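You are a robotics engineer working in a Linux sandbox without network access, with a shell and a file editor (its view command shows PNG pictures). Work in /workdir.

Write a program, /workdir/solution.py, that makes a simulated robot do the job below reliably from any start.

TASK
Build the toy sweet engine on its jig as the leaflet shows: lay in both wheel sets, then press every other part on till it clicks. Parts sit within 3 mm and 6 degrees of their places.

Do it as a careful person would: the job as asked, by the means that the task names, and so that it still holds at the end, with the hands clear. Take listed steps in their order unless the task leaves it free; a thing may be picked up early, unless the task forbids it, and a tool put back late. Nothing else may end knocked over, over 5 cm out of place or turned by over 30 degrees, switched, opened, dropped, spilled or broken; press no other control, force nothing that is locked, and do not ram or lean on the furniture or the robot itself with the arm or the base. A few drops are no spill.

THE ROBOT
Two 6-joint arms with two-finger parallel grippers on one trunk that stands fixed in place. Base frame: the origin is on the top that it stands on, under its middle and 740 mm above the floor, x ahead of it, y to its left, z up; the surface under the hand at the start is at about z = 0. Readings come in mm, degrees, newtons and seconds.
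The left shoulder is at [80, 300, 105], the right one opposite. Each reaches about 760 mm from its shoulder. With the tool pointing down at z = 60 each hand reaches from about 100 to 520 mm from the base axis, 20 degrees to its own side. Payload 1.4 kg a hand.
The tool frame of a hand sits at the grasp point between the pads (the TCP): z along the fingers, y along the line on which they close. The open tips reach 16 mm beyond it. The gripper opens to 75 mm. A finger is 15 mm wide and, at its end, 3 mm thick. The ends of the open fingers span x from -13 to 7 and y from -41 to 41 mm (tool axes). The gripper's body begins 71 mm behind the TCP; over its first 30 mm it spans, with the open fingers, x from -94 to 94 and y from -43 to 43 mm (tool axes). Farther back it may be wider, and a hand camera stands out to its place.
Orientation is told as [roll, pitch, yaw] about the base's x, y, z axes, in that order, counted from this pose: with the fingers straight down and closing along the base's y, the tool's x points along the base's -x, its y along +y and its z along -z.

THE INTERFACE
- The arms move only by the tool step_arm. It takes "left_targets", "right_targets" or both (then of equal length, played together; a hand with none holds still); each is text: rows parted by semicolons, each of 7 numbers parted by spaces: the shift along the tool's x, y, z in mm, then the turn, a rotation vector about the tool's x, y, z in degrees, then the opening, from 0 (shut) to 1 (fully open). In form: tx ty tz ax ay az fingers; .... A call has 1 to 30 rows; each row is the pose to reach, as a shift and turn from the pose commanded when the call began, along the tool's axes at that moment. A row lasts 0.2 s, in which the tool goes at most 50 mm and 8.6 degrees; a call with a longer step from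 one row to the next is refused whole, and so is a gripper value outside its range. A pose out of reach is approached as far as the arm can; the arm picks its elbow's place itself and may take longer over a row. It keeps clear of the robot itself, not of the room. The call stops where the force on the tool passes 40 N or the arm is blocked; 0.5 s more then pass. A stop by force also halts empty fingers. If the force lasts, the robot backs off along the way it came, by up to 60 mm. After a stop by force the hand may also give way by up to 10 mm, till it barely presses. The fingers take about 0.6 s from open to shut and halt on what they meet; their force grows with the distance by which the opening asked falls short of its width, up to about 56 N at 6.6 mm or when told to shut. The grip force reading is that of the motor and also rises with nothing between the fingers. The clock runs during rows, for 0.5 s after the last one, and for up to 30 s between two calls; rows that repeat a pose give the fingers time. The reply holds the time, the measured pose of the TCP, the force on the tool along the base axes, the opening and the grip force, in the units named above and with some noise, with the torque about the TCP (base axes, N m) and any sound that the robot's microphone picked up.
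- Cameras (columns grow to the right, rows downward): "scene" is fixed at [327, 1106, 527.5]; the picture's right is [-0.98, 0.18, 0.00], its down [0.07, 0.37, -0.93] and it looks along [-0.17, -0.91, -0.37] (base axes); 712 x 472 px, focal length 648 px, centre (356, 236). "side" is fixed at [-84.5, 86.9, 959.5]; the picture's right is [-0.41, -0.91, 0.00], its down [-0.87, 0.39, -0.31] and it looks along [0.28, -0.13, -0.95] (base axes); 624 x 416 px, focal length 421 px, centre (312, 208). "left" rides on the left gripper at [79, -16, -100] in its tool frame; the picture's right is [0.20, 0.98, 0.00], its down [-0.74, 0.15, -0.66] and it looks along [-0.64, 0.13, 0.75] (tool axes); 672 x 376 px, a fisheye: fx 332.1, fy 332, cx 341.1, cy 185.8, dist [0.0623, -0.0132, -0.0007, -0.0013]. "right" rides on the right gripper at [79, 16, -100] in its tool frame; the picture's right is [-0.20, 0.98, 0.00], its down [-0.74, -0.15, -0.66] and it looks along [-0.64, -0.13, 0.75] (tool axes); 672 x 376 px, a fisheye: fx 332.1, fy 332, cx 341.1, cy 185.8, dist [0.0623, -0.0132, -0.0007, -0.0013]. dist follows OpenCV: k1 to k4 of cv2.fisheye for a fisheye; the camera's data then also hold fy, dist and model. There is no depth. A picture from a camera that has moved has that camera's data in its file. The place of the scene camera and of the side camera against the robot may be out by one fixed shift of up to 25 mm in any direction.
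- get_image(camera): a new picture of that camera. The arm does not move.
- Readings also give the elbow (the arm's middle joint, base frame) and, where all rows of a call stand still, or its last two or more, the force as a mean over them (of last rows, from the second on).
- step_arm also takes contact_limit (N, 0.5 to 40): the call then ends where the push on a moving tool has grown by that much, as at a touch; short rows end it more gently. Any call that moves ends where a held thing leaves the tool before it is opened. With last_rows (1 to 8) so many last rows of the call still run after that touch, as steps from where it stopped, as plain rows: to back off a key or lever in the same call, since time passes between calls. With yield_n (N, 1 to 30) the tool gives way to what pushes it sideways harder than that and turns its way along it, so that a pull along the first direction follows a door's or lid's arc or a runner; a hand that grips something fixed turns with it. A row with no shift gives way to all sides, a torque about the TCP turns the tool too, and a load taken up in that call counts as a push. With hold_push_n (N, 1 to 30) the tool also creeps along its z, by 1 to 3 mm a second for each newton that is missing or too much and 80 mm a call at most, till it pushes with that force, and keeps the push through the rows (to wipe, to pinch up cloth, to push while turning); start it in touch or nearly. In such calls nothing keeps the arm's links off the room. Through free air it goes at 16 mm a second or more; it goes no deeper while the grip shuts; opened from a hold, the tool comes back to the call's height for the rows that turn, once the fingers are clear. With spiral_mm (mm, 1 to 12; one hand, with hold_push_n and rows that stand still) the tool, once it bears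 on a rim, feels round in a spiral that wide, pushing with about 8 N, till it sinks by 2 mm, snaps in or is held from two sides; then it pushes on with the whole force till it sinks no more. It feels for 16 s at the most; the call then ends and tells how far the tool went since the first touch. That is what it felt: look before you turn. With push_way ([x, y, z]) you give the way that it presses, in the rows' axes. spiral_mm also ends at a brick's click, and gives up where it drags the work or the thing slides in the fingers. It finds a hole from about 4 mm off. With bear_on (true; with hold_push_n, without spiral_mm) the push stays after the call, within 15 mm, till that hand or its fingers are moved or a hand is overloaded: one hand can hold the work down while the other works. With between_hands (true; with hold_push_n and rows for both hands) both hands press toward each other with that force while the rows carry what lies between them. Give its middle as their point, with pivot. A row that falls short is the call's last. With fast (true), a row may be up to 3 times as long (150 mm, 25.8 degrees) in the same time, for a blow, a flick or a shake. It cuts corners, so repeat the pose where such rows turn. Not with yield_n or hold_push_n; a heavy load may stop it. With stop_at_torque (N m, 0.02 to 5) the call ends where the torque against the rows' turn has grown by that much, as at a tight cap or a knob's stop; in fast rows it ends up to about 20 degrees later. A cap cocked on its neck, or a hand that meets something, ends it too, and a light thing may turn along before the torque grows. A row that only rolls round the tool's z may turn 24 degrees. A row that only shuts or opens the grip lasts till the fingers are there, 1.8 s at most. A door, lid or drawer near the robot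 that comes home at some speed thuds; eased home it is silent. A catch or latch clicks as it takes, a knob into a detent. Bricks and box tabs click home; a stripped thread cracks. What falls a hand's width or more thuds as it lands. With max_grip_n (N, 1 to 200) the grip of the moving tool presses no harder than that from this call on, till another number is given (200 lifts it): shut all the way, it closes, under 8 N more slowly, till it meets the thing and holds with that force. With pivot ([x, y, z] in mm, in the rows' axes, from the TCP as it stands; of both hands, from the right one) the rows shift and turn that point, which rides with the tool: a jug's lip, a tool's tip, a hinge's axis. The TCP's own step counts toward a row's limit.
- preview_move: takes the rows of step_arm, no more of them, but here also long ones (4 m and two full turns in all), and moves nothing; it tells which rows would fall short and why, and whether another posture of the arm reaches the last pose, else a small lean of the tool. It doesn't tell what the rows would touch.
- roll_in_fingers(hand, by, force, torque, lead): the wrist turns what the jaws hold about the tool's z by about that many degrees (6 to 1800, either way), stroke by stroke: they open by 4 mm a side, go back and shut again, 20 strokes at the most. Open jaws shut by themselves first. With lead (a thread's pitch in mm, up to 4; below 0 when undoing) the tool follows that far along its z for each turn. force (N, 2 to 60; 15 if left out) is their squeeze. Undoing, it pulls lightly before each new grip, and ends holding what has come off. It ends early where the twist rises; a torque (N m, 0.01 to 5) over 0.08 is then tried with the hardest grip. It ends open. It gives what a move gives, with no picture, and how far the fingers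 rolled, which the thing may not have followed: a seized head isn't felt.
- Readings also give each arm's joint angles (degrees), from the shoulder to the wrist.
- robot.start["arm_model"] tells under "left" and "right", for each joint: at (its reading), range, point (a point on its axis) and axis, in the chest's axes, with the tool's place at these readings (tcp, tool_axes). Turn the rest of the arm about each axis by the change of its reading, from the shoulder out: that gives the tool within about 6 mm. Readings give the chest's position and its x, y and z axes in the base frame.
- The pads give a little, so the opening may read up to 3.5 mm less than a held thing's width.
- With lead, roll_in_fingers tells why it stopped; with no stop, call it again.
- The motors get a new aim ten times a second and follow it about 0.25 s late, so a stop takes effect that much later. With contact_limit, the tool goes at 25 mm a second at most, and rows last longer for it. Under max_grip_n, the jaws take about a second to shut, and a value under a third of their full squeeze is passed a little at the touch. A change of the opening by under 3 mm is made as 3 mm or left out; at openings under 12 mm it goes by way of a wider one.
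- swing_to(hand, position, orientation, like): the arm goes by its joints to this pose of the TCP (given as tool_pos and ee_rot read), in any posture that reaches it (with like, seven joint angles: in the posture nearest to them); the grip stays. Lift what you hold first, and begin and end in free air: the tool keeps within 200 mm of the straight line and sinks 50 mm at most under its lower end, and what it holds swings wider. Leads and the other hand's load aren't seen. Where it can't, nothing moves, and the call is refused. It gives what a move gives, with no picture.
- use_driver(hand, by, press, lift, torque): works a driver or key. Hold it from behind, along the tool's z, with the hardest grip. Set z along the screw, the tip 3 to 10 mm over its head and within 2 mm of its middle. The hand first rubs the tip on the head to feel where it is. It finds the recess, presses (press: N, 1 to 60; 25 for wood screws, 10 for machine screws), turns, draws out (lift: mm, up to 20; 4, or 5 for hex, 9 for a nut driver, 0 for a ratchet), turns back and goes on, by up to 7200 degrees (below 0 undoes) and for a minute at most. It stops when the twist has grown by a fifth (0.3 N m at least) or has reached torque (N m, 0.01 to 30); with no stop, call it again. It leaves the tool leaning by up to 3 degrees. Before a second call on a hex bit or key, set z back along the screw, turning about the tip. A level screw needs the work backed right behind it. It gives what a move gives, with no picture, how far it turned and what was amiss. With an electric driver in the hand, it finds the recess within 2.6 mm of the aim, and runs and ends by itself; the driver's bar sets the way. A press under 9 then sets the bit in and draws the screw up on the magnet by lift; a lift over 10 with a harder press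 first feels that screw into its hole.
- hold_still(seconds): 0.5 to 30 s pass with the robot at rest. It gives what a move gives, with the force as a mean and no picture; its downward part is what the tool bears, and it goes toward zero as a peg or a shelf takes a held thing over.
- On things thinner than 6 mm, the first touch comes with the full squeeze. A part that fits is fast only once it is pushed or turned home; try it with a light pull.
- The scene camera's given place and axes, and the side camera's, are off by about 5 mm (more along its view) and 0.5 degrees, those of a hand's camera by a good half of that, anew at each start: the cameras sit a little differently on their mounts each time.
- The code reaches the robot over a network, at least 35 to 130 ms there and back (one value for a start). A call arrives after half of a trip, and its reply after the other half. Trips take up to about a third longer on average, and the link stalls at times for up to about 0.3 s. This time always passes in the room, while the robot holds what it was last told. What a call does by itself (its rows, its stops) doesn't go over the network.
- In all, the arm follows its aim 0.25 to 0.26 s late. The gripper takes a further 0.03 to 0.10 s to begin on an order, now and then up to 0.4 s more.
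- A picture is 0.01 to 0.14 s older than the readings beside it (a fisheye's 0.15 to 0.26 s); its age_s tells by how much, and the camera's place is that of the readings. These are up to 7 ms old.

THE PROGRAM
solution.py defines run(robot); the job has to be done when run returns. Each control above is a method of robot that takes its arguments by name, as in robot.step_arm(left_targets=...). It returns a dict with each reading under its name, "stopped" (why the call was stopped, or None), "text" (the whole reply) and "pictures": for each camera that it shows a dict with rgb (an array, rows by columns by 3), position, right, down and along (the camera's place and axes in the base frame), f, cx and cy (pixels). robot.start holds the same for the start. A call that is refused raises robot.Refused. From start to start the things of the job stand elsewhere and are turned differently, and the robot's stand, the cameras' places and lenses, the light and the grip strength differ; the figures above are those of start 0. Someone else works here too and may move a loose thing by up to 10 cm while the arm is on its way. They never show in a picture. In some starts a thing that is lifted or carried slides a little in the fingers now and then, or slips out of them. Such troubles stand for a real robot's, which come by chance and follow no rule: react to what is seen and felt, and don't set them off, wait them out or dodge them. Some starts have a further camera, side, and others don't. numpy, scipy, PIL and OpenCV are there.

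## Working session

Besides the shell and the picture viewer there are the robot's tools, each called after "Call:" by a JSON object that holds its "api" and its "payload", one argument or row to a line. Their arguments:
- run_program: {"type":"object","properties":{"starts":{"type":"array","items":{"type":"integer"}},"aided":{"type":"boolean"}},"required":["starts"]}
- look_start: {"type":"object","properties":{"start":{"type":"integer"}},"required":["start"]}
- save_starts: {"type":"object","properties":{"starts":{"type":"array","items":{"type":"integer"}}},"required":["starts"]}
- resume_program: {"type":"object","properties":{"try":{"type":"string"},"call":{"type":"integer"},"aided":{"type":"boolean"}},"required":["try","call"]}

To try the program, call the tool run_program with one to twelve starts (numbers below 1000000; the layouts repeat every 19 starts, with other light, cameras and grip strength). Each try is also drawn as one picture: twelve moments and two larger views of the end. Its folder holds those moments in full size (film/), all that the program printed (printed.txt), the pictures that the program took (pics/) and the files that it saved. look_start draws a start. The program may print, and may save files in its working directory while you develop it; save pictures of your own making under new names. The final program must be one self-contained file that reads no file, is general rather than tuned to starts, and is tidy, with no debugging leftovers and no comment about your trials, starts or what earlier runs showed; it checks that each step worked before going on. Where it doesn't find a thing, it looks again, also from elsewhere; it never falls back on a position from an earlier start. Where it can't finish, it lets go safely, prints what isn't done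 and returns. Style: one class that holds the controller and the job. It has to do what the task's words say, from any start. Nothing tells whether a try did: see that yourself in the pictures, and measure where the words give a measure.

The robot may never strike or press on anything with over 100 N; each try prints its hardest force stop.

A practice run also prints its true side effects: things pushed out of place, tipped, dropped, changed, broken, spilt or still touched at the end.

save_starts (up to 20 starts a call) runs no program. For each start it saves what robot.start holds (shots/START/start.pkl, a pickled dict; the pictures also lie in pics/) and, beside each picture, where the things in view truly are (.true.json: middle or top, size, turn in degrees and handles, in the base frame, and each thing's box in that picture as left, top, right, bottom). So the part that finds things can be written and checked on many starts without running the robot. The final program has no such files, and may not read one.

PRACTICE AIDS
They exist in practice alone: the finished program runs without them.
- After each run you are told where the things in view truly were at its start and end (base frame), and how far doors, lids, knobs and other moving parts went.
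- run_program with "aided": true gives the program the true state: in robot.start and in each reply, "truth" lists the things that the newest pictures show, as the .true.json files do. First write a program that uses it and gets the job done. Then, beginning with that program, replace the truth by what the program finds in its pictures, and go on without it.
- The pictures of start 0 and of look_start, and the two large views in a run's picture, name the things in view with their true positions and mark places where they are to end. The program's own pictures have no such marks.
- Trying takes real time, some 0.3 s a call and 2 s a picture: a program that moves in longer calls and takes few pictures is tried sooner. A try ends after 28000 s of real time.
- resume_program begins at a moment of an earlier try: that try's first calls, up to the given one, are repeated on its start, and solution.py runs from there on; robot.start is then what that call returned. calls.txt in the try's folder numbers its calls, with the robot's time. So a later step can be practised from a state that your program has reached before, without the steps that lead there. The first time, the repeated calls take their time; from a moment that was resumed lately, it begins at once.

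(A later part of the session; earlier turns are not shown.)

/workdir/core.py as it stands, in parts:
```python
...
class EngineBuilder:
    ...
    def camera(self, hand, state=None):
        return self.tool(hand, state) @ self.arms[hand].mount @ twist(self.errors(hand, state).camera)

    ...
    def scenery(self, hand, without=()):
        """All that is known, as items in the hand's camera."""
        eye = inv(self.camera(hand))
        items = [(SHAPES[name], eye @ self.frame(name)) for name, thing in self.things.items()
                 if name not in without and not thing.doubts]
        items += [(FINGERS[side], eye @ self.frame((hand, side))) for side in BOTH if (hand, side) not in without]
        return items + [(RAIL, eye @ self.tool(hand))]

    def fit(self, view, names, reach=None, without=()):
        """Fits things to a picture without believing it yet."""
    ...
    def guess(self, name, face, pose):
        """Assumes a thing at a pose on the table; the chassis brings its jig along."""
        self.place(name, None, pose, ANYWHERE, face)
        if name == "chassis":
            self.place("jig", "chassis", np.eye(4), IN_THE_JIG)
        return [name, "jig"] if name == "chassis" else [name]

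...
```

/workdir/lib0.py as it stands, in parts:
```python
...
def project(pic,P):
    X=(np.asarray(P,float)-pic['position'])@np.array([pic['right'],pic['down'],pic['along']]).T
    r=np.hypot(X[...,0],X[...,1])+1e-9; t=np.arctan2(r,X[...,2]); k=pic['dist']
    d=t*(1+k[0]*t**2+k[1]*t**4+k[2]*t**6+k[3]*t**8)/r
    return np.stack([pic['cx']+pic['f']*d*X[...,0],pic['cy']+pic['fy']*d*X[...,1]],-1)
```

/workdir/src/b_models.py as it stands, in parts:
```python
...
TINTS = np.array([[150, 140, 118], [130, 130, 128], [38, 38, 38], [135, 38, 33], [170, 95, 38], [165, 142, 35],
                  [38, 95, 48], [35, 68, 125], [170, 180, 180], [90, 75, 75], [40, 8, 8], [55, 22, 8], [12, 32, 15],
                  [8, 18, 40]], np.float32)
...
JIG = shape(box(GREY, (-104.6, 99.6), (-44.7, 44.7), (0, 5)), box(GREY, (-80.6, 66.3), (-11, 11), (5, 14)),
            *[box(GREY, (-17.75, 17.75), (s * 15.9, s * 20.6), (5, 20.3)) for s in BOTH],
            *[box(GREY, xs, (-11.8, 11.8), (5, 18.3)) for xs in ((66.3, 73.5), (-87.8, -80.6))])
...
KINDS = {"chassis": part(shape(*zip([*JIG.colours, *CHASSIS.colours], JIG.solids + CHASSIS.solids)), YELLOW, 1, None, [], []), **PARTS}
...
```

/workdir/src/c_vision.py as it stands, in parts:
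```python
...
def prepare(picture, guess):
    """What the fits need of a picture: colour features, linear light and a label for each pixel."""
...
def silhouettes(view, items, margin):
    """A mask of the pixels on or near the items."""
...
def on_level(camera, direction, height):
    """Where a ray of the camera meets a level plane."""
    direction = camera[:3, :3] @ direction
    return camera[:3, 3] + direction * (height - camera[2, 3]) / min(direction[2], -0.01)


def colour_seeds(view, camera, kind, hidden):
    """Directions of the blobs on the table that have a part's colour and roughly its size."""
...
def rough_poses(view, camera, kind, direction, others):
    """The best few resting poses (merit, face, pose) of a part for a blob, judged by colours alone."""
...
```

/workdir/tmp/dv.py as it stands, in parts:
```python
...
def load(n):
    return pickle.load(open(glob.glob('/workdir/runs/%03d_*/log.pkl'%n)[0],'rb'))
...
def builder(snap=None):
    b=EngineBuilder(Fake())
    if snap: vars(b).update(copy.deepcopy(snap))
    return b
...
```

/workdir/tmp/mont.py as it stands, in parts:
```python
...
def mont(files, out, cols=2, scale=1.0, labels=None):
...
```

```bash
cd /workdir && cat src/dev.py tmp/dv.py tmp/e1.py tmp/mont.py
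```

```text
# ================================================================ development harness
import pickle, time, zlib, traceback
np.set_printoptions(suppress=True, linewidth=220, precision=2)
TRUE = {'engine deck': 'deck', 'cab roof': 'roof', 'engine cab': 'cab', 'coal bunker': 'bunker', 'sweet-filled boiler': 'boiler',
        'engine chimney': 'chimney', 'steam dome': 'dome', 'wheel set': 'wheels', 'engine chassis': 'chassis'}


class Tap:
    def __init__(s, robot):
        s.robot, s.start, s.Refused, s.n, s.pics, s.log, s.truth, s.last = robot, robot.start, robot.Refused, 0, 0, [], [], None

    def __getattr__(s, name):
        def call(**k):
            r = getattr(s.robot, name)(**k); s.n += 1
            if name == 'get_image':
                s.pics += 1; s.truth = r.get('truth', []); s.picture = r['pictures'][k['camera']]
            else:
                s.log.append((s.n, name, k, {a: b for a, b in r.items() if a not in ('pictures', 'truth')}))
                if name != 'preview_move': s.last = r
                odd = {a: b for a, b in r.items() if b and not a.startswith(('left_', 'right_', 'chest', 'time_s', 'text', 'pictures', 'truth', 'taken')) and 'joints allow' not in a}
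                if odd and name != 'preview_move': print('   #%d' % s.n, odd)
                if name == 'preview_move' and 'fall short' in r['text']: print('   #%d preview:' % s.n, r['text'][:160].replace('\n', ' '))
            return r
        return call


class Dev(EngineBuilder):
    quiet = False

    def __init__(s, robot):
        s.looks, s.moves, s.t0 = [], [], time.time()
        super().__init__(Tap(robot))

    def snap(s):
        return copy.deepcopy(dict(state=s.state, covariance=s.covariance, things=s.things, arms=s.arms))

    def look(s, hand, wanted=(), around=None, fingers=False):
        before = s.snap(); t = time.process_time()
        v = super().look(hand, wanted, around, fingers)
        s.looks.append(dict(n=s.robot.n, hand=hand, wanted=list(wanted), around=around, fingers=fingers, picture=s.robot.picture, truth=s.robot.truth, before=before, after=s.snap()))
        if not s.quiet:
            print('  look %d #%d %s %.1fs' % (len(s.looks) - 1, s.robot.n, hand[0], time.process_time() - t),
                  ' '.join('%s:%.2f%s' % (n[:5], f.merit, '' if f.shown > .55 else '(%.1f)' % f.shown) for n, f in v.fits.items()),
                  '| new', [n for n in s.things if n not in before['things'] or not np.allclose(before['things'][n].anchor, s.things[n].anchor)])
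        return v

    def send(s, hand, aims, loaded=False, **k):
        a = s.arms[hand]; b = (a.q.copy(), a.aim.copy(), a.friction.copy())
        r = super().send(hand, aims, loaded, **k)
        s.moves.append((s.robot.n, hand, b, np.array(aims), loaded, k, a.q.copy(), a.aim.copy(), r[hand + '_force']))
        return r

    def report(s):
        for n, t in s.things.items():
            T = s.frame(n); print('   %-13s on %-8s face %d merit %.2f doubts %d' % (n, t.parent, t.face, t.merit, t.doubts), carry(T, SHAPES[n].centre).round(1), 'yaw %.1f' % np.degrees(np.arctan2(T[1, 0], T[0, 0])),
                                  'sd', np.sqrt(np.diag(s.covariance)[s.block[n]]))
        for h in HANDS: print('   ', h, {k: v.round(2).tolist() for k, v in vars(s.errors(h)).items() if k != 'wander'}, 'fric', s.arms[h].friction)

    def checkpoint(s, tag):
        d = s.snap(); d['votes'] = np.packbits(s.votes); d['extra'] = {k: v for k, v in vars(s).items() if k in ('done', 'sweeps_')}
        pickle.dump(d, open('cp_%d.pkl' % s.robot.n, 'wb')); print('== checkpoint', tag, 'call', s.robot.n, 'real %.0fs' % (time.time() - s.t0))

    def restore(s, path):
        d = pickle.load(open(path, 'rb')); s.votes = np.unpackbits(d.pop('votes'))[:s.votes.size].reshape(s.votes.shape).astype(bool); vars(s).update(d.pop('extra')); vars(s).update(d)

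    def dump(s):
        pickle.dump(dict(looks=s.looks, moves=s.moves, calls=s.robot.log, votes=np.packbits(s.votes)), open('log.pkl', 'wb'))
        print('calls', s.robot.n, 'pictures', s.robot.pics, 'real %.0fs cpu %.0fs' % (time.time() - s.t0, time.process_time()))


def run(robot):
    b = Dev(robot)
    try:
        experiment(b)
    except Exception:
        traceback.print_exc(file=__import__('sys').stdout)
    b.dump()
import sys; sys.path[:0]=['/workdir','/workdir/tmp']
import pickle,glob,copy,time
import core
from core import *
from mont import mont
np.set_printoptions(suppress=True,linewidth=220,precision=2)
def load(n):
    return pickle.load(open(glob.glob('/workdir/runs/%03d_*/log.pkl'%n)[0],'rb'))
class Fake:
    Refused=ValueError
    def __init__(s): s.start=pickle.load(open('/workdir/shots/0/start.pkl','rb')); s.picture=None
    def get_image(s,camera): return {'pictures':{camera:s.picture}}
def builder(snap=None):
    b=EngineBuilder(Fake())
    if snap: vars(b).update(copy.deepcopy(snap))
    return b
def redo(L,b=None,wanted=None):
    if b is None: b=builder(L['before'])
    b.robot.picture=L['picture']
    return b,b.look(L['hand'],L['wanted'] if wanted is None else wanted,L['around'],L['fingers'])
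def overlay(L,b=None,Z=2,gamma=.7,crop=None):
    b=b or builder(L['after']); V=prepare(L['picture'],None)
    im=cv2.resize((255*(L['picture']['rgb'][:,:,::-1]/255.)**gamma).astype(np.uint8),None,fx=Z,fy=Z,interpolation=cv2.INTER_CUBIC)
    for t in b.things.values(): t.doubts=0
    it=b.scenery(L['hand'])
    for k in range(len(it)-1):
        e=outline(V,it[k],it[:k]+it[k+1:])
        for (u,v),p in zip(project(V.lens,carry(it[k][1],e.points)),e.plain): cv2.circle(im,(int((u+.5)*Z*4-2),int((v+.5)*Z*4-2)),2,(0,255,0) if p else (255,0,255),-1,cv2.LINE_AA,2)
    if crop: im=im[int(crop[1]*Z):int(crop[3]*Z),int(crop[0]*Z):int(crop[2]*Z)]
    return np.ascontiguousarray(im)
def show(n,idx,cols=3,Z=1,**k):
    G=load(n); mont([overlay(G['looks'][i],Z=Z,**k) for i in idx],'/workdir/tmp/a.png',cols,1,[str(i) for i in idx])
def heightmap(b,f='/workdir/tmp/b.png'):
    H=b.free_space()[2]; im=cv2.applyColorMap((np.sqrt(H.clip(0,280)/280)*255).astype(np.uint8),cv2.COLORMAP_JET); im[H<0]=255
    cv2.imwrite(f,cv2.resize(np.ascontiguousarray(im[::-1,::-1]),None,fx=1.6,fy=1.6,interpolation=cv2.INTER_NEAREST))


def experiment(b):
    sweeps = b.begin(); b.report()
    for h in HANDS:
        print('inspect', h, b.inspect(h, b.frame('chassis')[:3, 3] + [0, 0, 20], 4))
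    b.park('right'); b.map_table(sweeps); b.report(); b.checkpoint('surveyed')
import sys, cv2, numpy as np
def mont(files, out, cols=2, scale=1.0, labels=None):
    ims=[cv2.imread(f) if isinstance(f,str) else f for f in files]
    h=max(i.shape[0] for i in ims); w=max(i.shape[1] for i in ims)
    rows=(len(ims)+cols-1)//cols
    M=np.zeros((rows*h,cols*w,3),np.uint8)
    for k,i in enumerate(ims):
        i=i.copy()
        t=labels[k] if labels else (files[k][-30:] if isinstance(files[k],str) else str(k))
        cv2.putText(i,t,(3,12),0,0.45,(0,255,255),1)
        M[k//cols*h:k//cols*h+i.shape[0],k%cols*w:k%cols*w+i.shape[1]]=i
    if scale!=1: M=cv2.resize(M,None,fx=scale,fy=scale,interpolation=cv2.INTER_CUBIC if scale>1 else cv2.INTER_AREA)
    cv2.imwrite(out,M)
if __name__=='__main__':
    mont(sys.argv[4:],sys.argv[1],int(sys.argv[2]),float(sys.argv[3]))
```

```bash
cd /workdir && ls -la runs/* pics shots/0 start0 start0/pics | head -100; cat runs/008_start9/printed.txt | cut -c1-260; df -h /workdir | tail -1
```

```text
pics:
total 8
drwxr-xr-x 2 agent agent 4096 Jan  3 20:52 .
drwxr-xr-x 8 agent agent 4096 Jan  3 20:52 ..

runs/002_start0:
total 8436
drwxr-xr-x 2 agent agent    4096 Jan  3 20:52 .
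drwxr-xr-x 9 agent agent    4096 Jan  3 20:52 ..
-rw-r--r-- 1 agent agent     387 Jan  1  1970 calls.txt
-rw-r--r-- 1 agent agent 1004077 Jan  1  1970 film.png
-rw-r--r-- 1 agent agent 7608348 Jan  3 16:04 log.pkl
-rw-r--r-- 1 agent agent    3202 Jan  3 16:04 printed.txt
-rw-r--r-- 1 agent agent    2274 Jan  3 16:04 solution.py

runs/003_start9:
total 1392
drwxr-xr-x 2 agent agent    4096 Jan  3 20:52 .
drwxr-xr-x 9 agent agent    4096 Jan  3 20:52 ..
-rw-r--r-- 1 agent agent    2299 Jan  1  1970 calls.txt
-rw-r--r-- 1 agent agent 1366458 Jan  1  1970 film.png
-rw-r--r-- 1 agent agent   34600 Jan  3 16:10 printed.txt
-rw-r--r-- 1 agent agent    5074 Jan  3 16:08 solution.py

runs/004_start9:
total 37968
drwxr-xr-x 2 agent agent     4096 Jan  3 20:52 .
drwxr-xr-x 9 agent agent     4096 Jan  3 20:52 ..
-rw-r--r-- 1 agent agent     3452 Jan  1  1970 calls.txt
-rw-r--r-- 1 agent agent  1281079 Jan  1  1970 film.png
-rw-r--r-- 1 agent agent 37565378 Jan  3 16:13 log.pkl
-rw-r--r-- 1 agent agent     7703 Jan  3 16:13 printed.txt
-rw-r--r-- 1 agent agent     5805 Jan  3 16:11 solution.py

runs/005_start10:
total 1348
drwxr-xr-x 2 agent agent    4096 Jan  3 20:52 .
drwxr-xr-x 9 agent agent    4096 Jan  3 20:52 ..
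-rw-r--r-- 1 agent agent    6621 Jan  1  1970 calls.txt
-rw-r--r-- 1 agent agent 1355139 Jan  1  1970 film.png
-rw-r--r-- 1 agent agent       0 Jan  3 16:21 printed.txt
-rw-r--r-- 1 agent agent    6661 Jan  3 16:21 solution.py

runs/006_start9:
total 1044
drwxr-xr-x 2 agent agent    4096 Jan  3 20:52 .
drwxr-xr-x 9 agent agent    4096 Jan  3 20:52 ..
-rw-r--r-- 1 agent agent     347 Jan  1  1970 calls.txt
-rw-r--r-- 1 agent agent 1041917 Jan  1  1970 film.png
-rw-r--r-- 1 agent agent    2287 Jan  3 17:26 printed.txt
-rw-r--r-- 1 agent agent    7284 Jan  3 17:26 solution.py

runs/007_start9:
total 1140
drwxr-xr-x 2 agent agent    4096 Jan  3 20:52 .
drwxr-xr-x 9 agent agent    4096 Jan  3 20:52 ..
-rw-r--r-- 1 agent agent    1036 Jan  1  1970 calls.txt
-rw-r--r-- 1 agent agent 1134937 Jan  1  1970 film.png
-rw-r--r-- 1 agent agent    4865 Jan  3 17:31 printed.txt
-rw-r--r-- 1 agent agent    7282 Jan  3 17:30 solution.py

runs/008_start9:
total 20748
drwxr-xr-x 2 agent agent     4096 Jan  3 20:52 .
drwxr-xr-x 9 agent agent     4096 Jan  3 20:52 ..
-rw-r--r-- 1 agent agent     1434 Jan  1  1970 calls.txt
-rw-r--r-- 1 agent agent   249167 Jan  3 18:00 cp_69.pkl
-rw-r--r-- 1 agent agent  1331075 Jan  1  1970 film.png
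-rw-r--r-- 1 agent agent 19566997 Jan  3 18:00 log.pkl
-rw-r--r-- 1 agent agent     6891 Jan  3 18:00 printed.txt
-rw-r--r-- 1 agent agent    71244 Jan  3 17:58 solution.py

shots/0:
total 3244
drwxr-xr-x  3 agent agent    4096 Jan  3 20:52 .
drwxr-xr-x 21 agent agent    4096 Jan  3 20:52 ..
drwxr-xr-x  2 agent agent    4096 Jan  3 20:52 pics
-rw-r--r--  1 agent agent 3308166 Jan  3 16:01 start.pkl

start0:
total 12
drwxr-xr-x 3 agent agent 4096 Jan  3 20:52 .
drwxr-xr-x 8 agent agent 4096 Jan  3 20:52 ..
drwxr-xr-x 2 agent agent 4096 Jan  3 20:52 pics

start0/pics:
total 1504
drwxr-xr-x 2 agent agent   4096 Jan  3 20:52 .
drwxr-xr-x 3 agent agent   4096 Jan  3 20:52 ..
-rw-r--r-- 1 agent agent    274 Jan  1  1970 000_left.json
-rw-r--r-- 1 agent agent 334972 Jan  1  1970 000_left.png
-rw-r--r-- 1 agent agent    274 Jan  1  1970 000_right.json
-rw-r--r-- 1 agent agent 370799 Jan  1  1970 000_right.png
-rw-r--r-- 1 agent agent    194 Jan  1  1970 000_scene.json
-rw-r--r-- 1 agent agent 441502 Jan  1  1970 000_scene.png
-rw-r--r-- 1 agent agent    193 Jan  1  1970 000_side.json
-rw-r--r-- 1 agent agent 360733 Jan  1  1970 000_side.png
  look 0 #1 l 0.1s  | new []
  look 1 #3 r 0.1s  | new []
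  look 2 #7 l 2.0s  | new ['deck', 'bunker', 'roof', 'dome']
  look 3 #10 l 1.9s deck:0.53(0.4) bunke:0.50 dome:0.65 | new ['chimney']
  look 4 #13 l 1.6s dome:0.61 | new ['dome', 'cab']
  look 5 #16 l 1.1s dome:0.37 | new []
   #17 preview: left hand would fall short: row 16, 17, 18, 19, 20 (row 16: joint 4 at its end (1 is at the shoulder); short by 10.0 mm and 320.0 degrees; another posture of th
   #18 preview: left hand would fall short: row 16, 17, 18, 19, 20, 21, 22, 23 (row 16: joint 6 at its end (1 is at the shoulder); short by 6.0 mm and 171.0 degrees; another po
   #19 preview: left hand would fall short: row 16 (row 16: joint 6 at its end (1 is at the shoulder); short by 6.0 mm and 196.0 degrees; another posture of the arm reaches the
   #20 preview: left hand would fall short: row 15 (row 15: joint 6 at its end (1 is at the shoulder); short by 9.0 mm and 218.0 degrees; another posture of the arm reaches the
  look 6 #24 r 3.0s deck:0.73 bunke:0.73 roof:0.92 chimn:0.02 cab:0.32 | new ['chimney', 'chassis', 'jig']
  look 7 #27 r 2.6s roof:0.71 chimn:0.88 cab:0.47 jig:0.91(0.3) | new ['roof', 'boiler']
  look 8 #30 r 0.9s chimn:0.69 cab:0.62 chass:0.79(0.1) jig:0.77(0.3) boile:0.35 | new []
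  look 9 #33 r 0.8s chimn:0.66 boile:0.43 | new []
   #34 preview: right hand would fall short: row 16, 17, 18, 19, 20 (row 16: joint 4 at its end (1 is at the shoulder); short by 10.0 mm and 326.0 degrees; another posture of t
   #35 preview: right hand would fall short: row 16, 17, 18, 19, 20, 21, 22, 23 (row 16: joint 6 at its end (1 is at the shoulder); short by 6.0 mm and 171.0 degrees; another p
   #36 preview: right hand would fall short: row 15 (row 15: joint 6 at its end (1 is at the shoulder); short by 8.0 mm and 198.0 degrees; another posture of the arm reaches th
   #37 preview: right hand would fall short: row 15 (row 15: joint 6 at its end (1 is at the shoulder); short by 8.0 mm and 217.0 degrees; another posture of the arm reaches th
   deck          on None     face 0 merit 0.69 doubts 0 [405.7  32.8   7.4] yaw 93.6 sd [3.52 4.03 0.29 0.29 0.29 0.59]
   bunker        on None     face 1 merit 0.65 doubts 0 [322.5  92.7  10.4] yaw -99.5 sd [3.52 3.68 0.3  0.3  0.3  1.81]
   roof          on None     face 0 merit 0.77 doubts 0 [376.  -87.3   6.5] yaw 80.4 sd [3.54 3.95 0.3  0.3  0.3  1.6 ]
   dome          on None     face 1 merit 0.60 doubts 0 [162.1 124.9   7.5] yaw 100.7 sd [ 3.64  3.53  0.3   0.3   0.3  12.84]
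   chimney       on None     face 1 merit 0.72 doubts 0 [ 117.6 -145.4    8.8] yaw -91.6 sd [3.6  3.38 0.29 0.3  0.3  2.02]
   cab           on None     face 1 merit 0.54 doubts 0 [162.1 -44.6  15.9] yaw 123.4 sd [3.44 3.39 0.29 0.29 0.29 1.19]
   chassis       on None     face 0 merit 0.86 doubts 0 [252.2  31.   24. ] yaw -85.0 sd [3.45 3.49 0.29 0.26 0.28 0.59]
   jig           on chassis  face 0 merit 0.50 doubts 0 [252.7  26.6  10.2] yaw -85.1 sd [0.37 0.35 0.29 0.1  0.1  0.36]
   boiler        on None     face 1 merit 0.46 doubts 0 [ 248.6 -210.8   15. ] yaw -132.2 sd [3.73 3.49 0.3  0.29 0.3  0.8 ]
    left {'offset': [-0.04, -0.19, -0.07, 1.36, -1.16, 1.49], 'flex': [-0.0, 0.04, 0.04, 0.96, 1.22, -0.0], 'play': [0.11, 0.05, 0.05, 0.14, 0.23, 0.46], 'stand': [1.9, -0.48, 1.33, -0.07, -0.21, -0.0], 'camera': [-0.73, -3.46, -5.72, -0.07, 0.1, 0.31]} fric [
    right {'offset': [0.26, -0.11, -0.12, -1.04, -0.78, 1.69], 'flex': [-0.0, 0.05, 0.04, 0.87, 1.19, 0.0], 'play': [0.07, 0.04, 0.06, 0.23, 0.21, 0.3], 'stand': [-1.61, -0.65, 1.13, -0.02, -0.46, 0.0], 'camera': [-0.95, 3.21, 1.55, -0.1, 0.09, 0.2]} fric [0.5
  look 10 #41 l 0.7s deck:0.92 bunke:0.60(0.2) roof:0.84 dome:0.49 chass:0.82 jig:0.89 boile:0.30(0.3) | new []
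  look 11 #45 l 0.4s roof:0.77 dome:0.32 chimn:0.00(0.0) cab:0.45(0.2) chass:0.77 jig:0.83(0.5) boile:0.59 | new []
  look 12 #48 l 0.4s deck:0.64 bunke:0.64 roof:0.79(0.4) chimn:0.69 cab:0.58 chass:0.79 jig:0.87(0.4) boile:0.00(0.0) | new []
  look 13 #51 l 0.2s deck:0.68 bunke:0.79 roof:0.71 dome:0.43 chass:0.70 jig:0.94(0.5) | new []
inspect left 4
  look 14 #55 r 0.3s deck:0.62 bunke:0.94 roof:0.89 dome:0.53 chass:0.78 jig:0.85(0.4) | new []
  look 15 #58 r 0.5s deck:0.77 bunke:0.69 roof:0.00(0.0) chimn:0.73 cab:0.71 chass:0.85 jig:0.90(0.4) boile:0.57(0.4) | new []
   #59 preview: right hand would fall short: row 17, 18, 19, 20 (row 17: joint 6 at its end (1 is at the shoulder); short by 4.0 mm and 149.0 degrees; another posture of the ar
   #60 preview: right hand would fall short: row 17, 18, 19, 20 (row 17: joint 6 at its end (1 is at the shoulder); short by 4.0 mm and 149.0 degrees; another posture of the ar
   #61 preview: right hand would fall short: row 17, 18, 19, 20 (row 17: joint 6 at its end (1 is at the shoulder); short by 4.0 mm and 149.0 degrees; another posture of the ar
  look 16 #64 r 0.2s deck:0.83(0.3) bunke:0.92 roof:0.85 chass:0.88 jig:0.70 boile:0.44 | new []
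  look 17 #67 r 0.3s deck:0.70 bunke:0.89 dome:0.39 cab:0.32 chass:0.73 jig:0.84(0.3) | new []
inspect right 4
   deck          on None     face 0 merit 0.71 doubts 0 [405.9  31.8   7.3] yaw 93.2 sd [3.27 3.76 0.24 0.2  0.22 0.42]
   bunker        on None     face 1 merit 0.86 doubts 0 [323.1  92.3  10.3] yaw -122.8 sd [3.32 3.52 0.23 0.28 0.28 0.64]
   roof          on None     face 0 merit 0.83 doubts 0 [376.3 -88.    6.6] yaw 80.7 sd [3.31 3.67 0.24 0.27 0.27 0.57]
   dome          on None     face 1 merit 0.44 doubts 1 [161.7 125.3   7.5] yaw 101.0 sd [3.37 3.29 0.29 0.3  0.3  4.8 ]
   chimney       on None     face 1 merit 0.72 doubts 0 [ 117.7 -145.4    8.8] yaw -91.8 sd [3.39 3.25 0.27 0.3  0.3  1.62]
   cab           on None     face 1 merit 0.48 doubts 1 [162.2 -44.6  15.9] yaw 123.4 sd [3.26 3.27 0.24 0.26 0.26 0.58]
   chassis       on None     face 0 merit 0.79 doubts 0 [252.6  30.4  24.1] yaw -85.3 sd [3.26 3.36 0.2  0.12 0.16 0.38]
   jig           on chassis  face 0 merit 0.70 doubts 0 [253.   26.   10.4] yaw -85.3 sd [0.14 0.1  0.14 0.09 0.09 0.11]
   boiler        on None     face 1 merit 0.48 doubts 0 [ 248.6 -210.8   14.9] yaw -132.6 sd [3.51 3.37 0.26 0.27 0.27 0.58]
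    left {'offset': [0.13, 0.03, 0.05, 1.33, -0.85, 1.92], 'flex': [-0.0, 0.05, 0.05, 0.8, 1.08, 0.0], 'play': [0.17, 0.09, 0.03, 0.16, 0.2, 0.31], 'stand': [2.37, -0.04, -0.09, 0.04, -0.59, 0.0], 'camera': [-0.88, -3.5, -6.06, -0.1, 0.17, 0.34]} fric [0.39 0.
    right {'offset': [0.2, -0.02, -0.11, -0.9, -0.81, 1.91], 'flex': [-0.0, 0.05, 0.05, 0.6, 1.14, 0.0], 'play': [0.12, 0.08, 0.06, 0.11, 0.17, 0.28], 'stand': [-2.18, -0.91, 1.56, -0.09, -0.63, 0.0], 'camera': [-1.12, 3.17, 1.84, -0.09, 0.17, 0.23]} fric [0.3
== checkpoint surveyed call 69 real 104s
calls 69 pictures 18 real 104s cpu 19s
/dev/vda        252G  1.6G   80G   2% /
```

View /workdir/tmp/a.png

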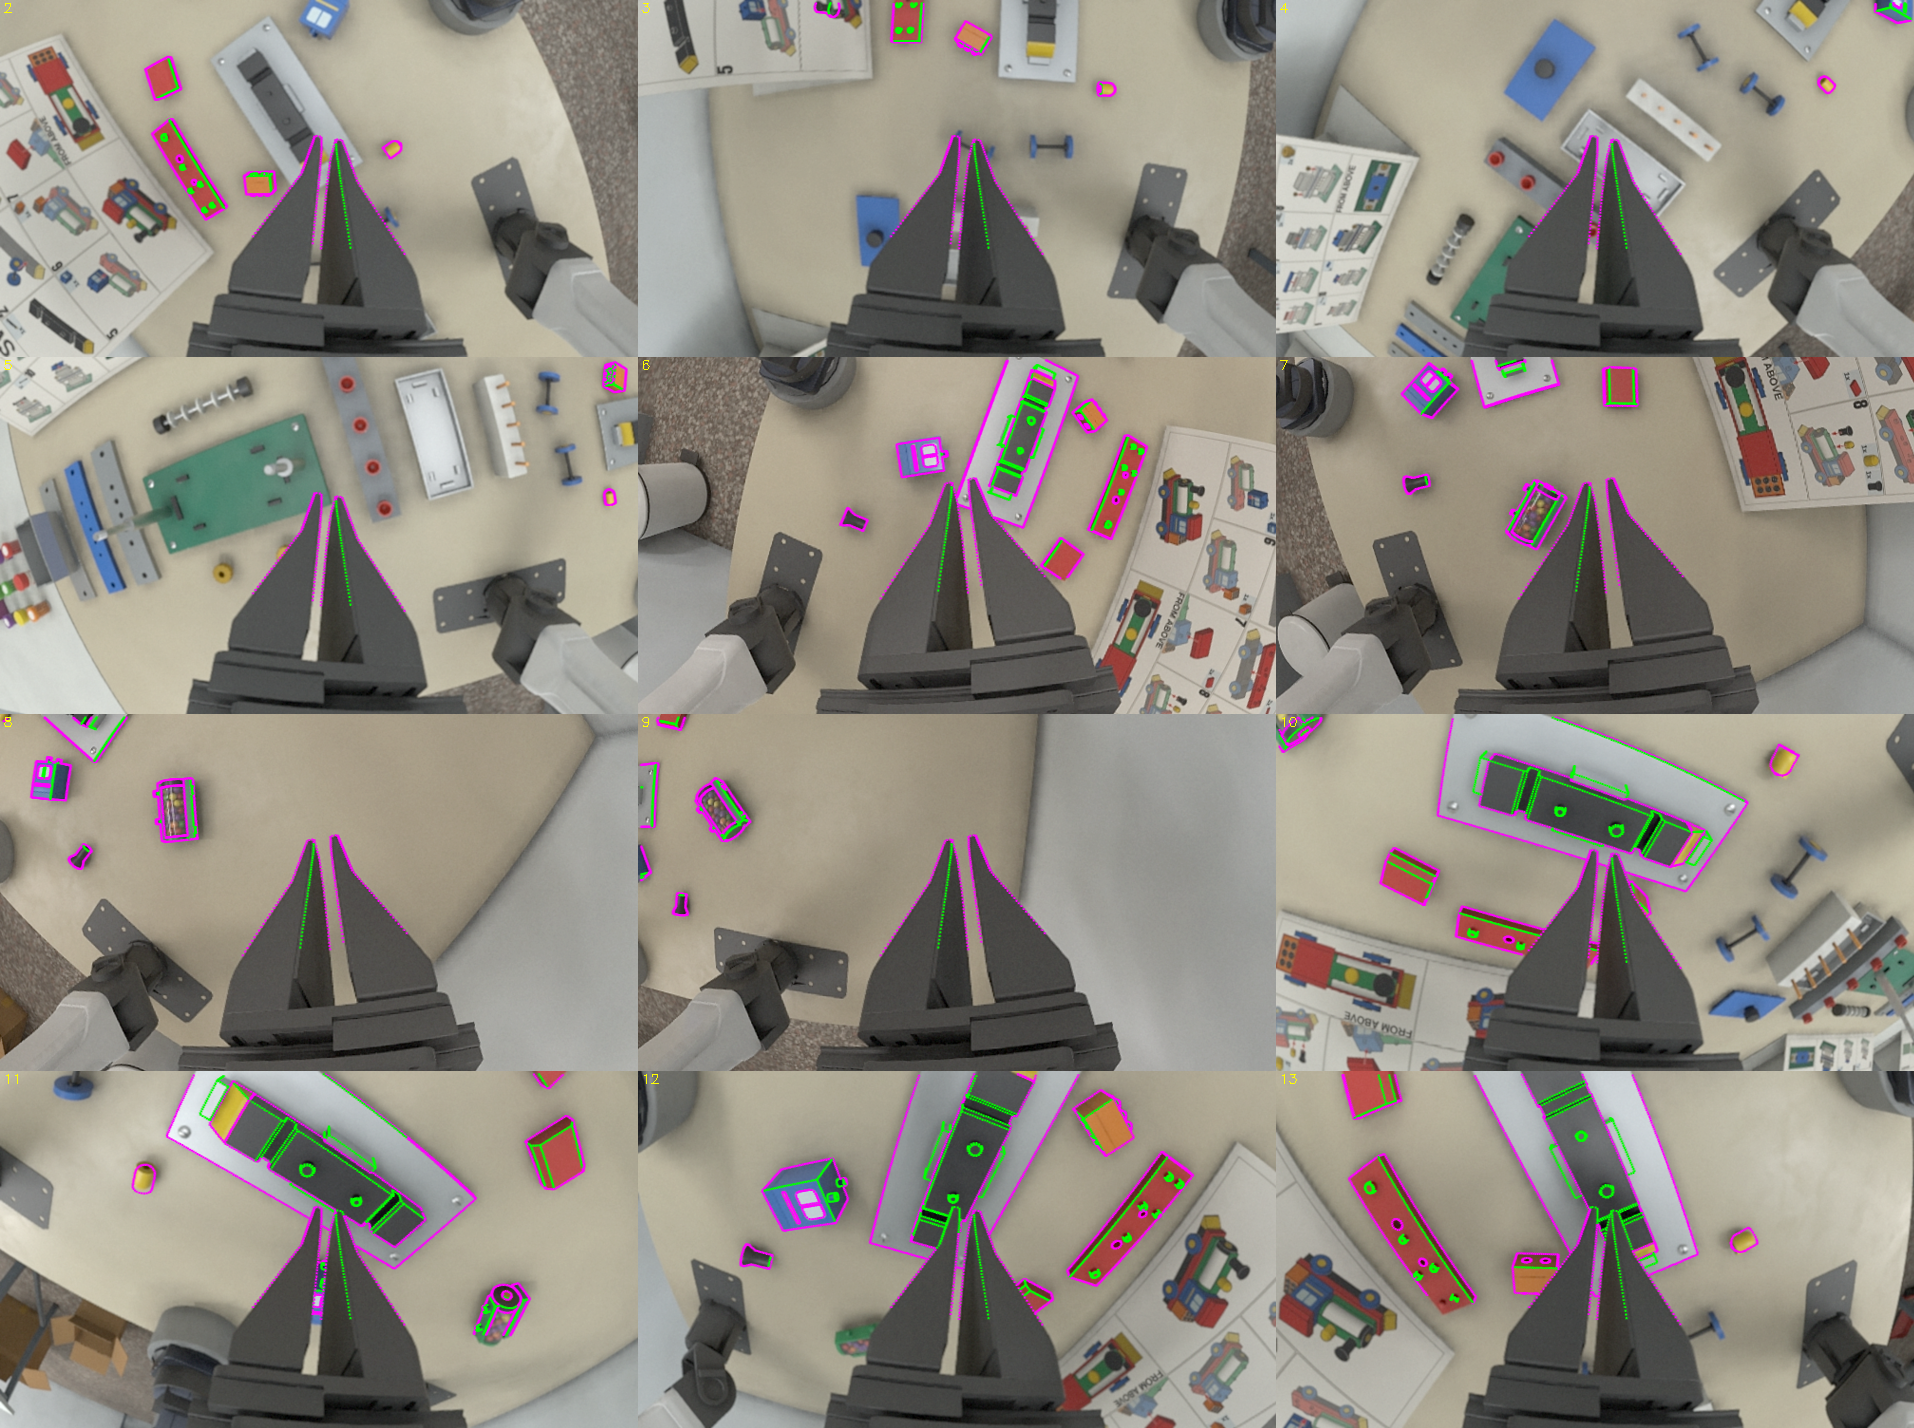

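```bash
cd /workdir && cat > tmp/t9.py <<'E'
from dv import *
G=load(8)
for i in (3,4,5,10):
    L=G['looks'][i]; b=builder(L['after']); V=prepare(L['picture'],None); V.hand=L['hand']
    name='front wheels'; kind=KINDS[name]; cam=b.camera(V.hand); others=b.scenery(V.hand,[name])
    hidden=silhouettes(V,[it for it in others if it[0] is not JIG],3)
    for d in colour_seeds(V,cam,kind,hidden):
        c=rough_poses(V,cam,kind,d,others)
        print(i,on_level(cam,d,14),project(V.lens,d),[round(x[0],2) for x in c])
        for rough,face,pose in c[:2]:
            bb=builder(L['after']); f=bb.fit(V,bb.guess(name,face,pose),8)[name]; print('     ',round(f.overlap,2),round(f.found,2),round(f.shown,2),round(f.merit,2))
P=np.array(TINTS[:,::-1]*1.4).clip(0,255).astype(np.uint8)
ims=[]
for i in (4,10,12,7):
    L=G['looks'][i];V=prepare(L['picture'],None); ims+= [L['picture']['rgb'][:,:,::-1],P[V.labels]]
mont(ims,'tmp/a.png',2,1.3)
E
cd /workdir && PYTHONPATH=tmp python3 tmp/t9.py
```

```text
Traceback (most recent call last):
  File "/workdir/tmp/t9.py", line 1, in <module>
    from dv import *
  File "/workdir/tmp/dv.py", line 3, in <module>
    import core
  File "/workdir/core.py", line 12, in <module>
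    import cv2
ModuleNotFoundError: No module named 'cv2'
```

View /workdir/tmp/a.png

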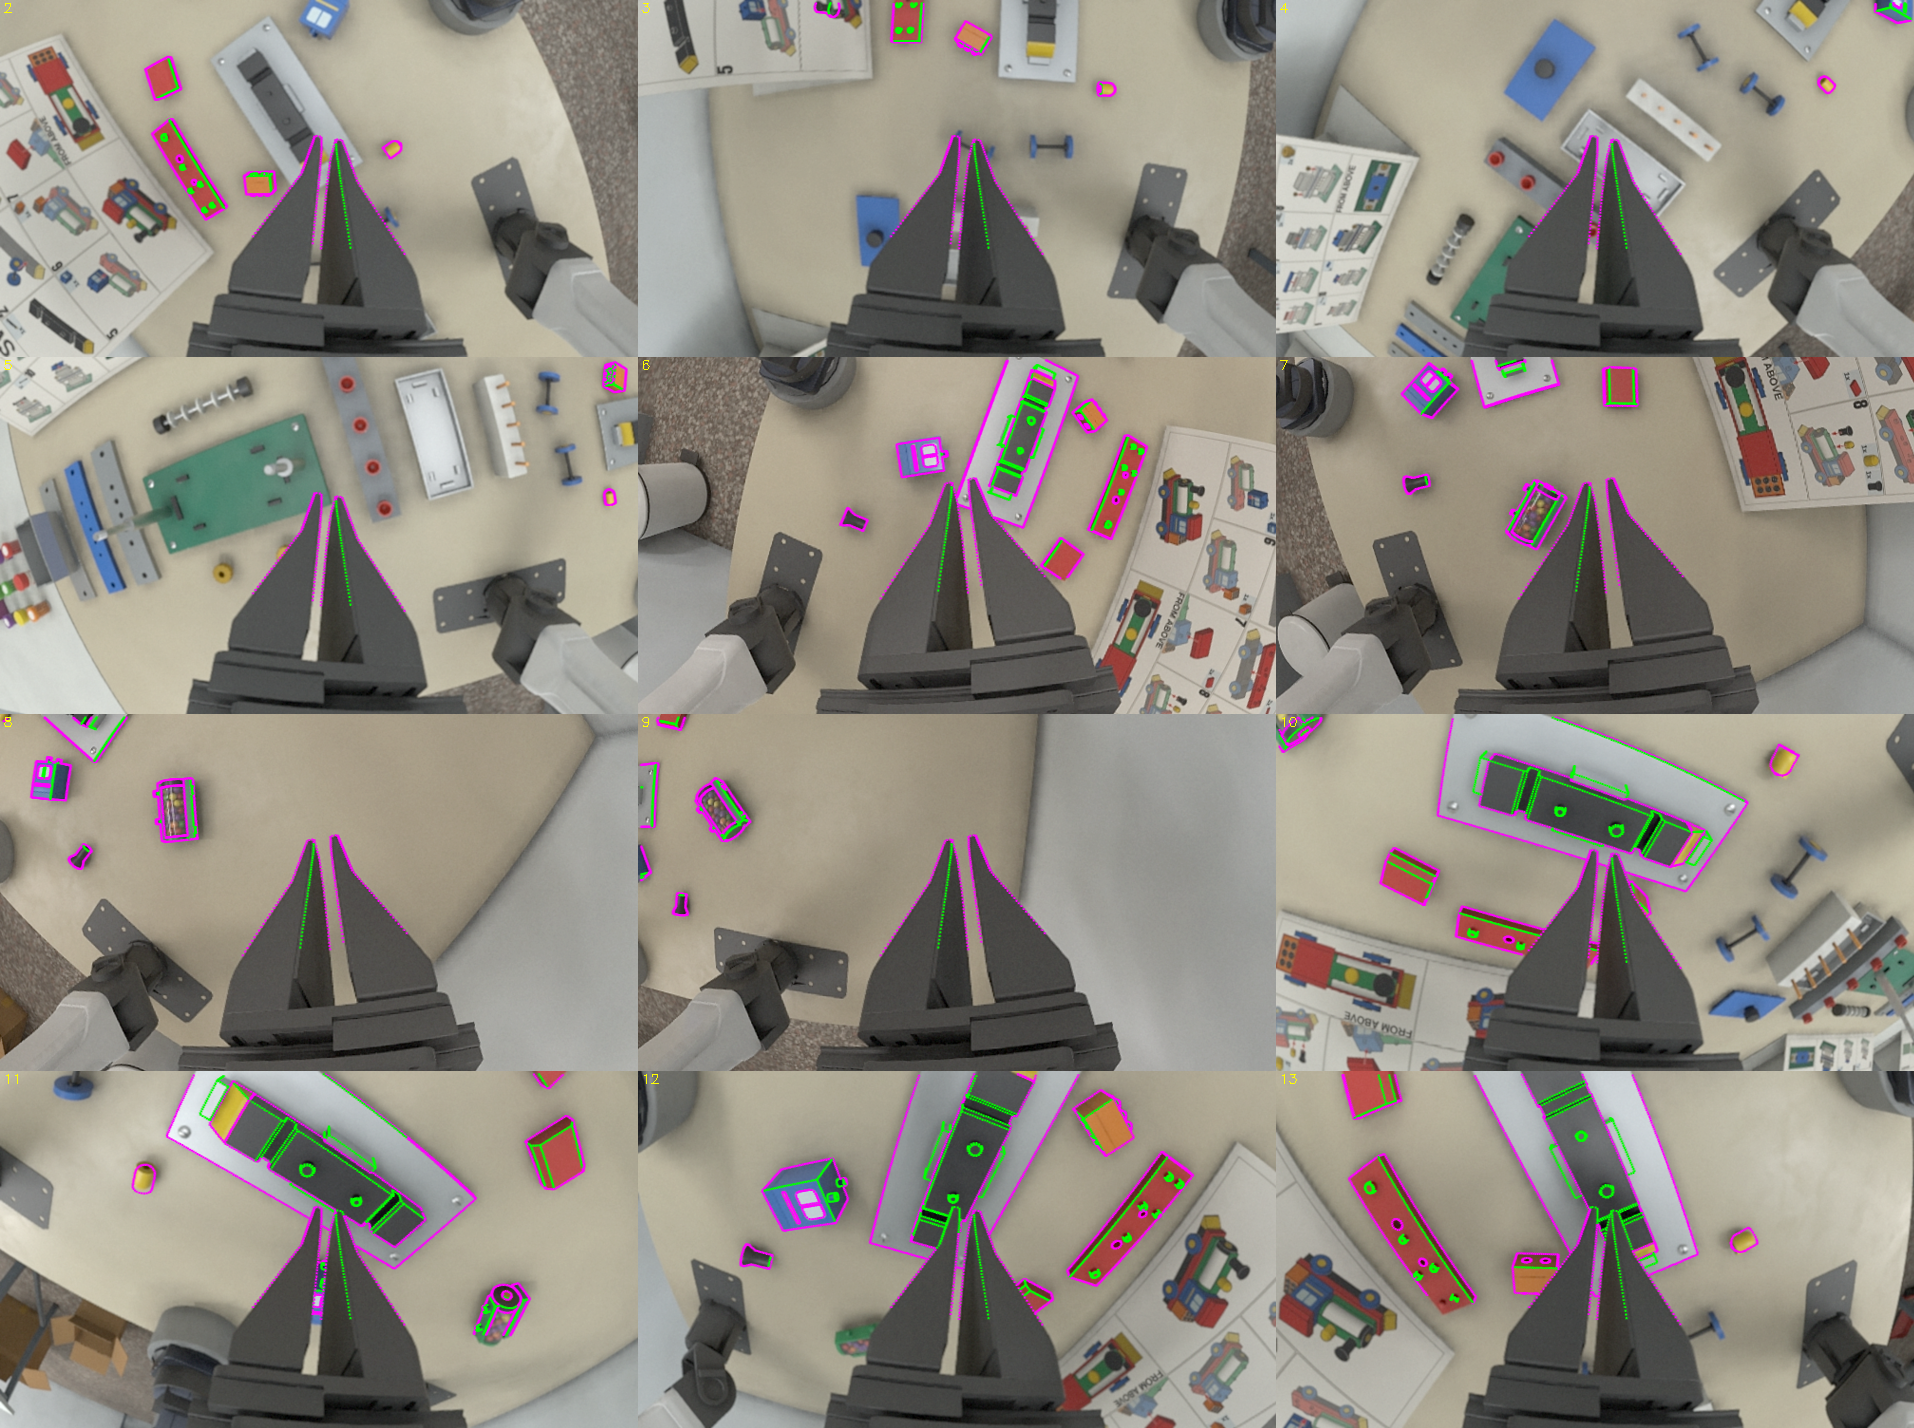

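```bash
cd /workdir && echo $PYTHONPATH && python3 tmp/t9.py
```

```text
3 [236.61 204.91  14.  ] [415.86 153.93] [np.float64(0.15), np.float64(0.09)]
      0.16 0.05 1.0 0.03
      0.09 0.02 1.0 0.01
3 [194.64 198.83  14.  ] [453.88 154.  ] [np.float64(0.12)]
      0.14 0.04 1.0 0.03
3 [417.77 315.21  14.  ] [251.5  223.58] [np.float64(0.25)]
      0.25 0.08 1.0 0.07
4 [325.5  209.87  14.  ] [434.92  31.64] [np.float64(0.14)]
      0.17 0.1 1.0 0.05
4 [285.42 222.69  14.  ] [454.39  66.8 ] [np.float64(0.18)]
      0.18 0.07 1.0 0.05
4 [213.26 199.58  14.  ] [513.8   99.95] [np.float64(0.56)]
      0.63 0.34 1.0 0.37
5 [309.93 215.6   14.  ] [577.29  32.67] [np.float64(0.4)]
      0.61 0.4 1.0 0.38
5 [233.61 202.62  14.  ] [595.5  97. ] [np.float64(0.15), np.float64(0.06)]
      0.16 0.05 1.0 0.04
      0.06 0.04 1.0 0.01
5 [192.03 196.79  14.  ] [602.09 131.14] [np.float64(0.1), np.float64(0.08)]
      0.11 0.05 1.0 0.02
      0.09 0.02 1.0 0.01
10 [200.81 201.38  14.  ] [564.75 144.3 ] [np.float64(0.13), np.float64(0.11), np.float64(0.08)]
      0.17 0.13 1.0 0.06
      0.11 0.02 1.0 0.02
10 [243.46 207.7   14.  ] [534.1  184.56] [np.float64(0.13), np.float64(0.08)]
      0.15 0.04 1.0 0.03
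      0.11 0.08 1.0 0.03
10 [292.55 228.8   14.  ] [510.58 228.28] [np.float64(0.12), np.float64(0.11), np.float64(0.09)]
      0.12 0.08 1.0 0.03
      0.11 0.02 1.0 0.02
10 [332.13 213.34  14.  ] [472.13 249.93] [np.float64(0.13), np.float64(0.07)]
      0.14 0.03 0.97 0.03
      0.12 0.1 1.0 0.04
```

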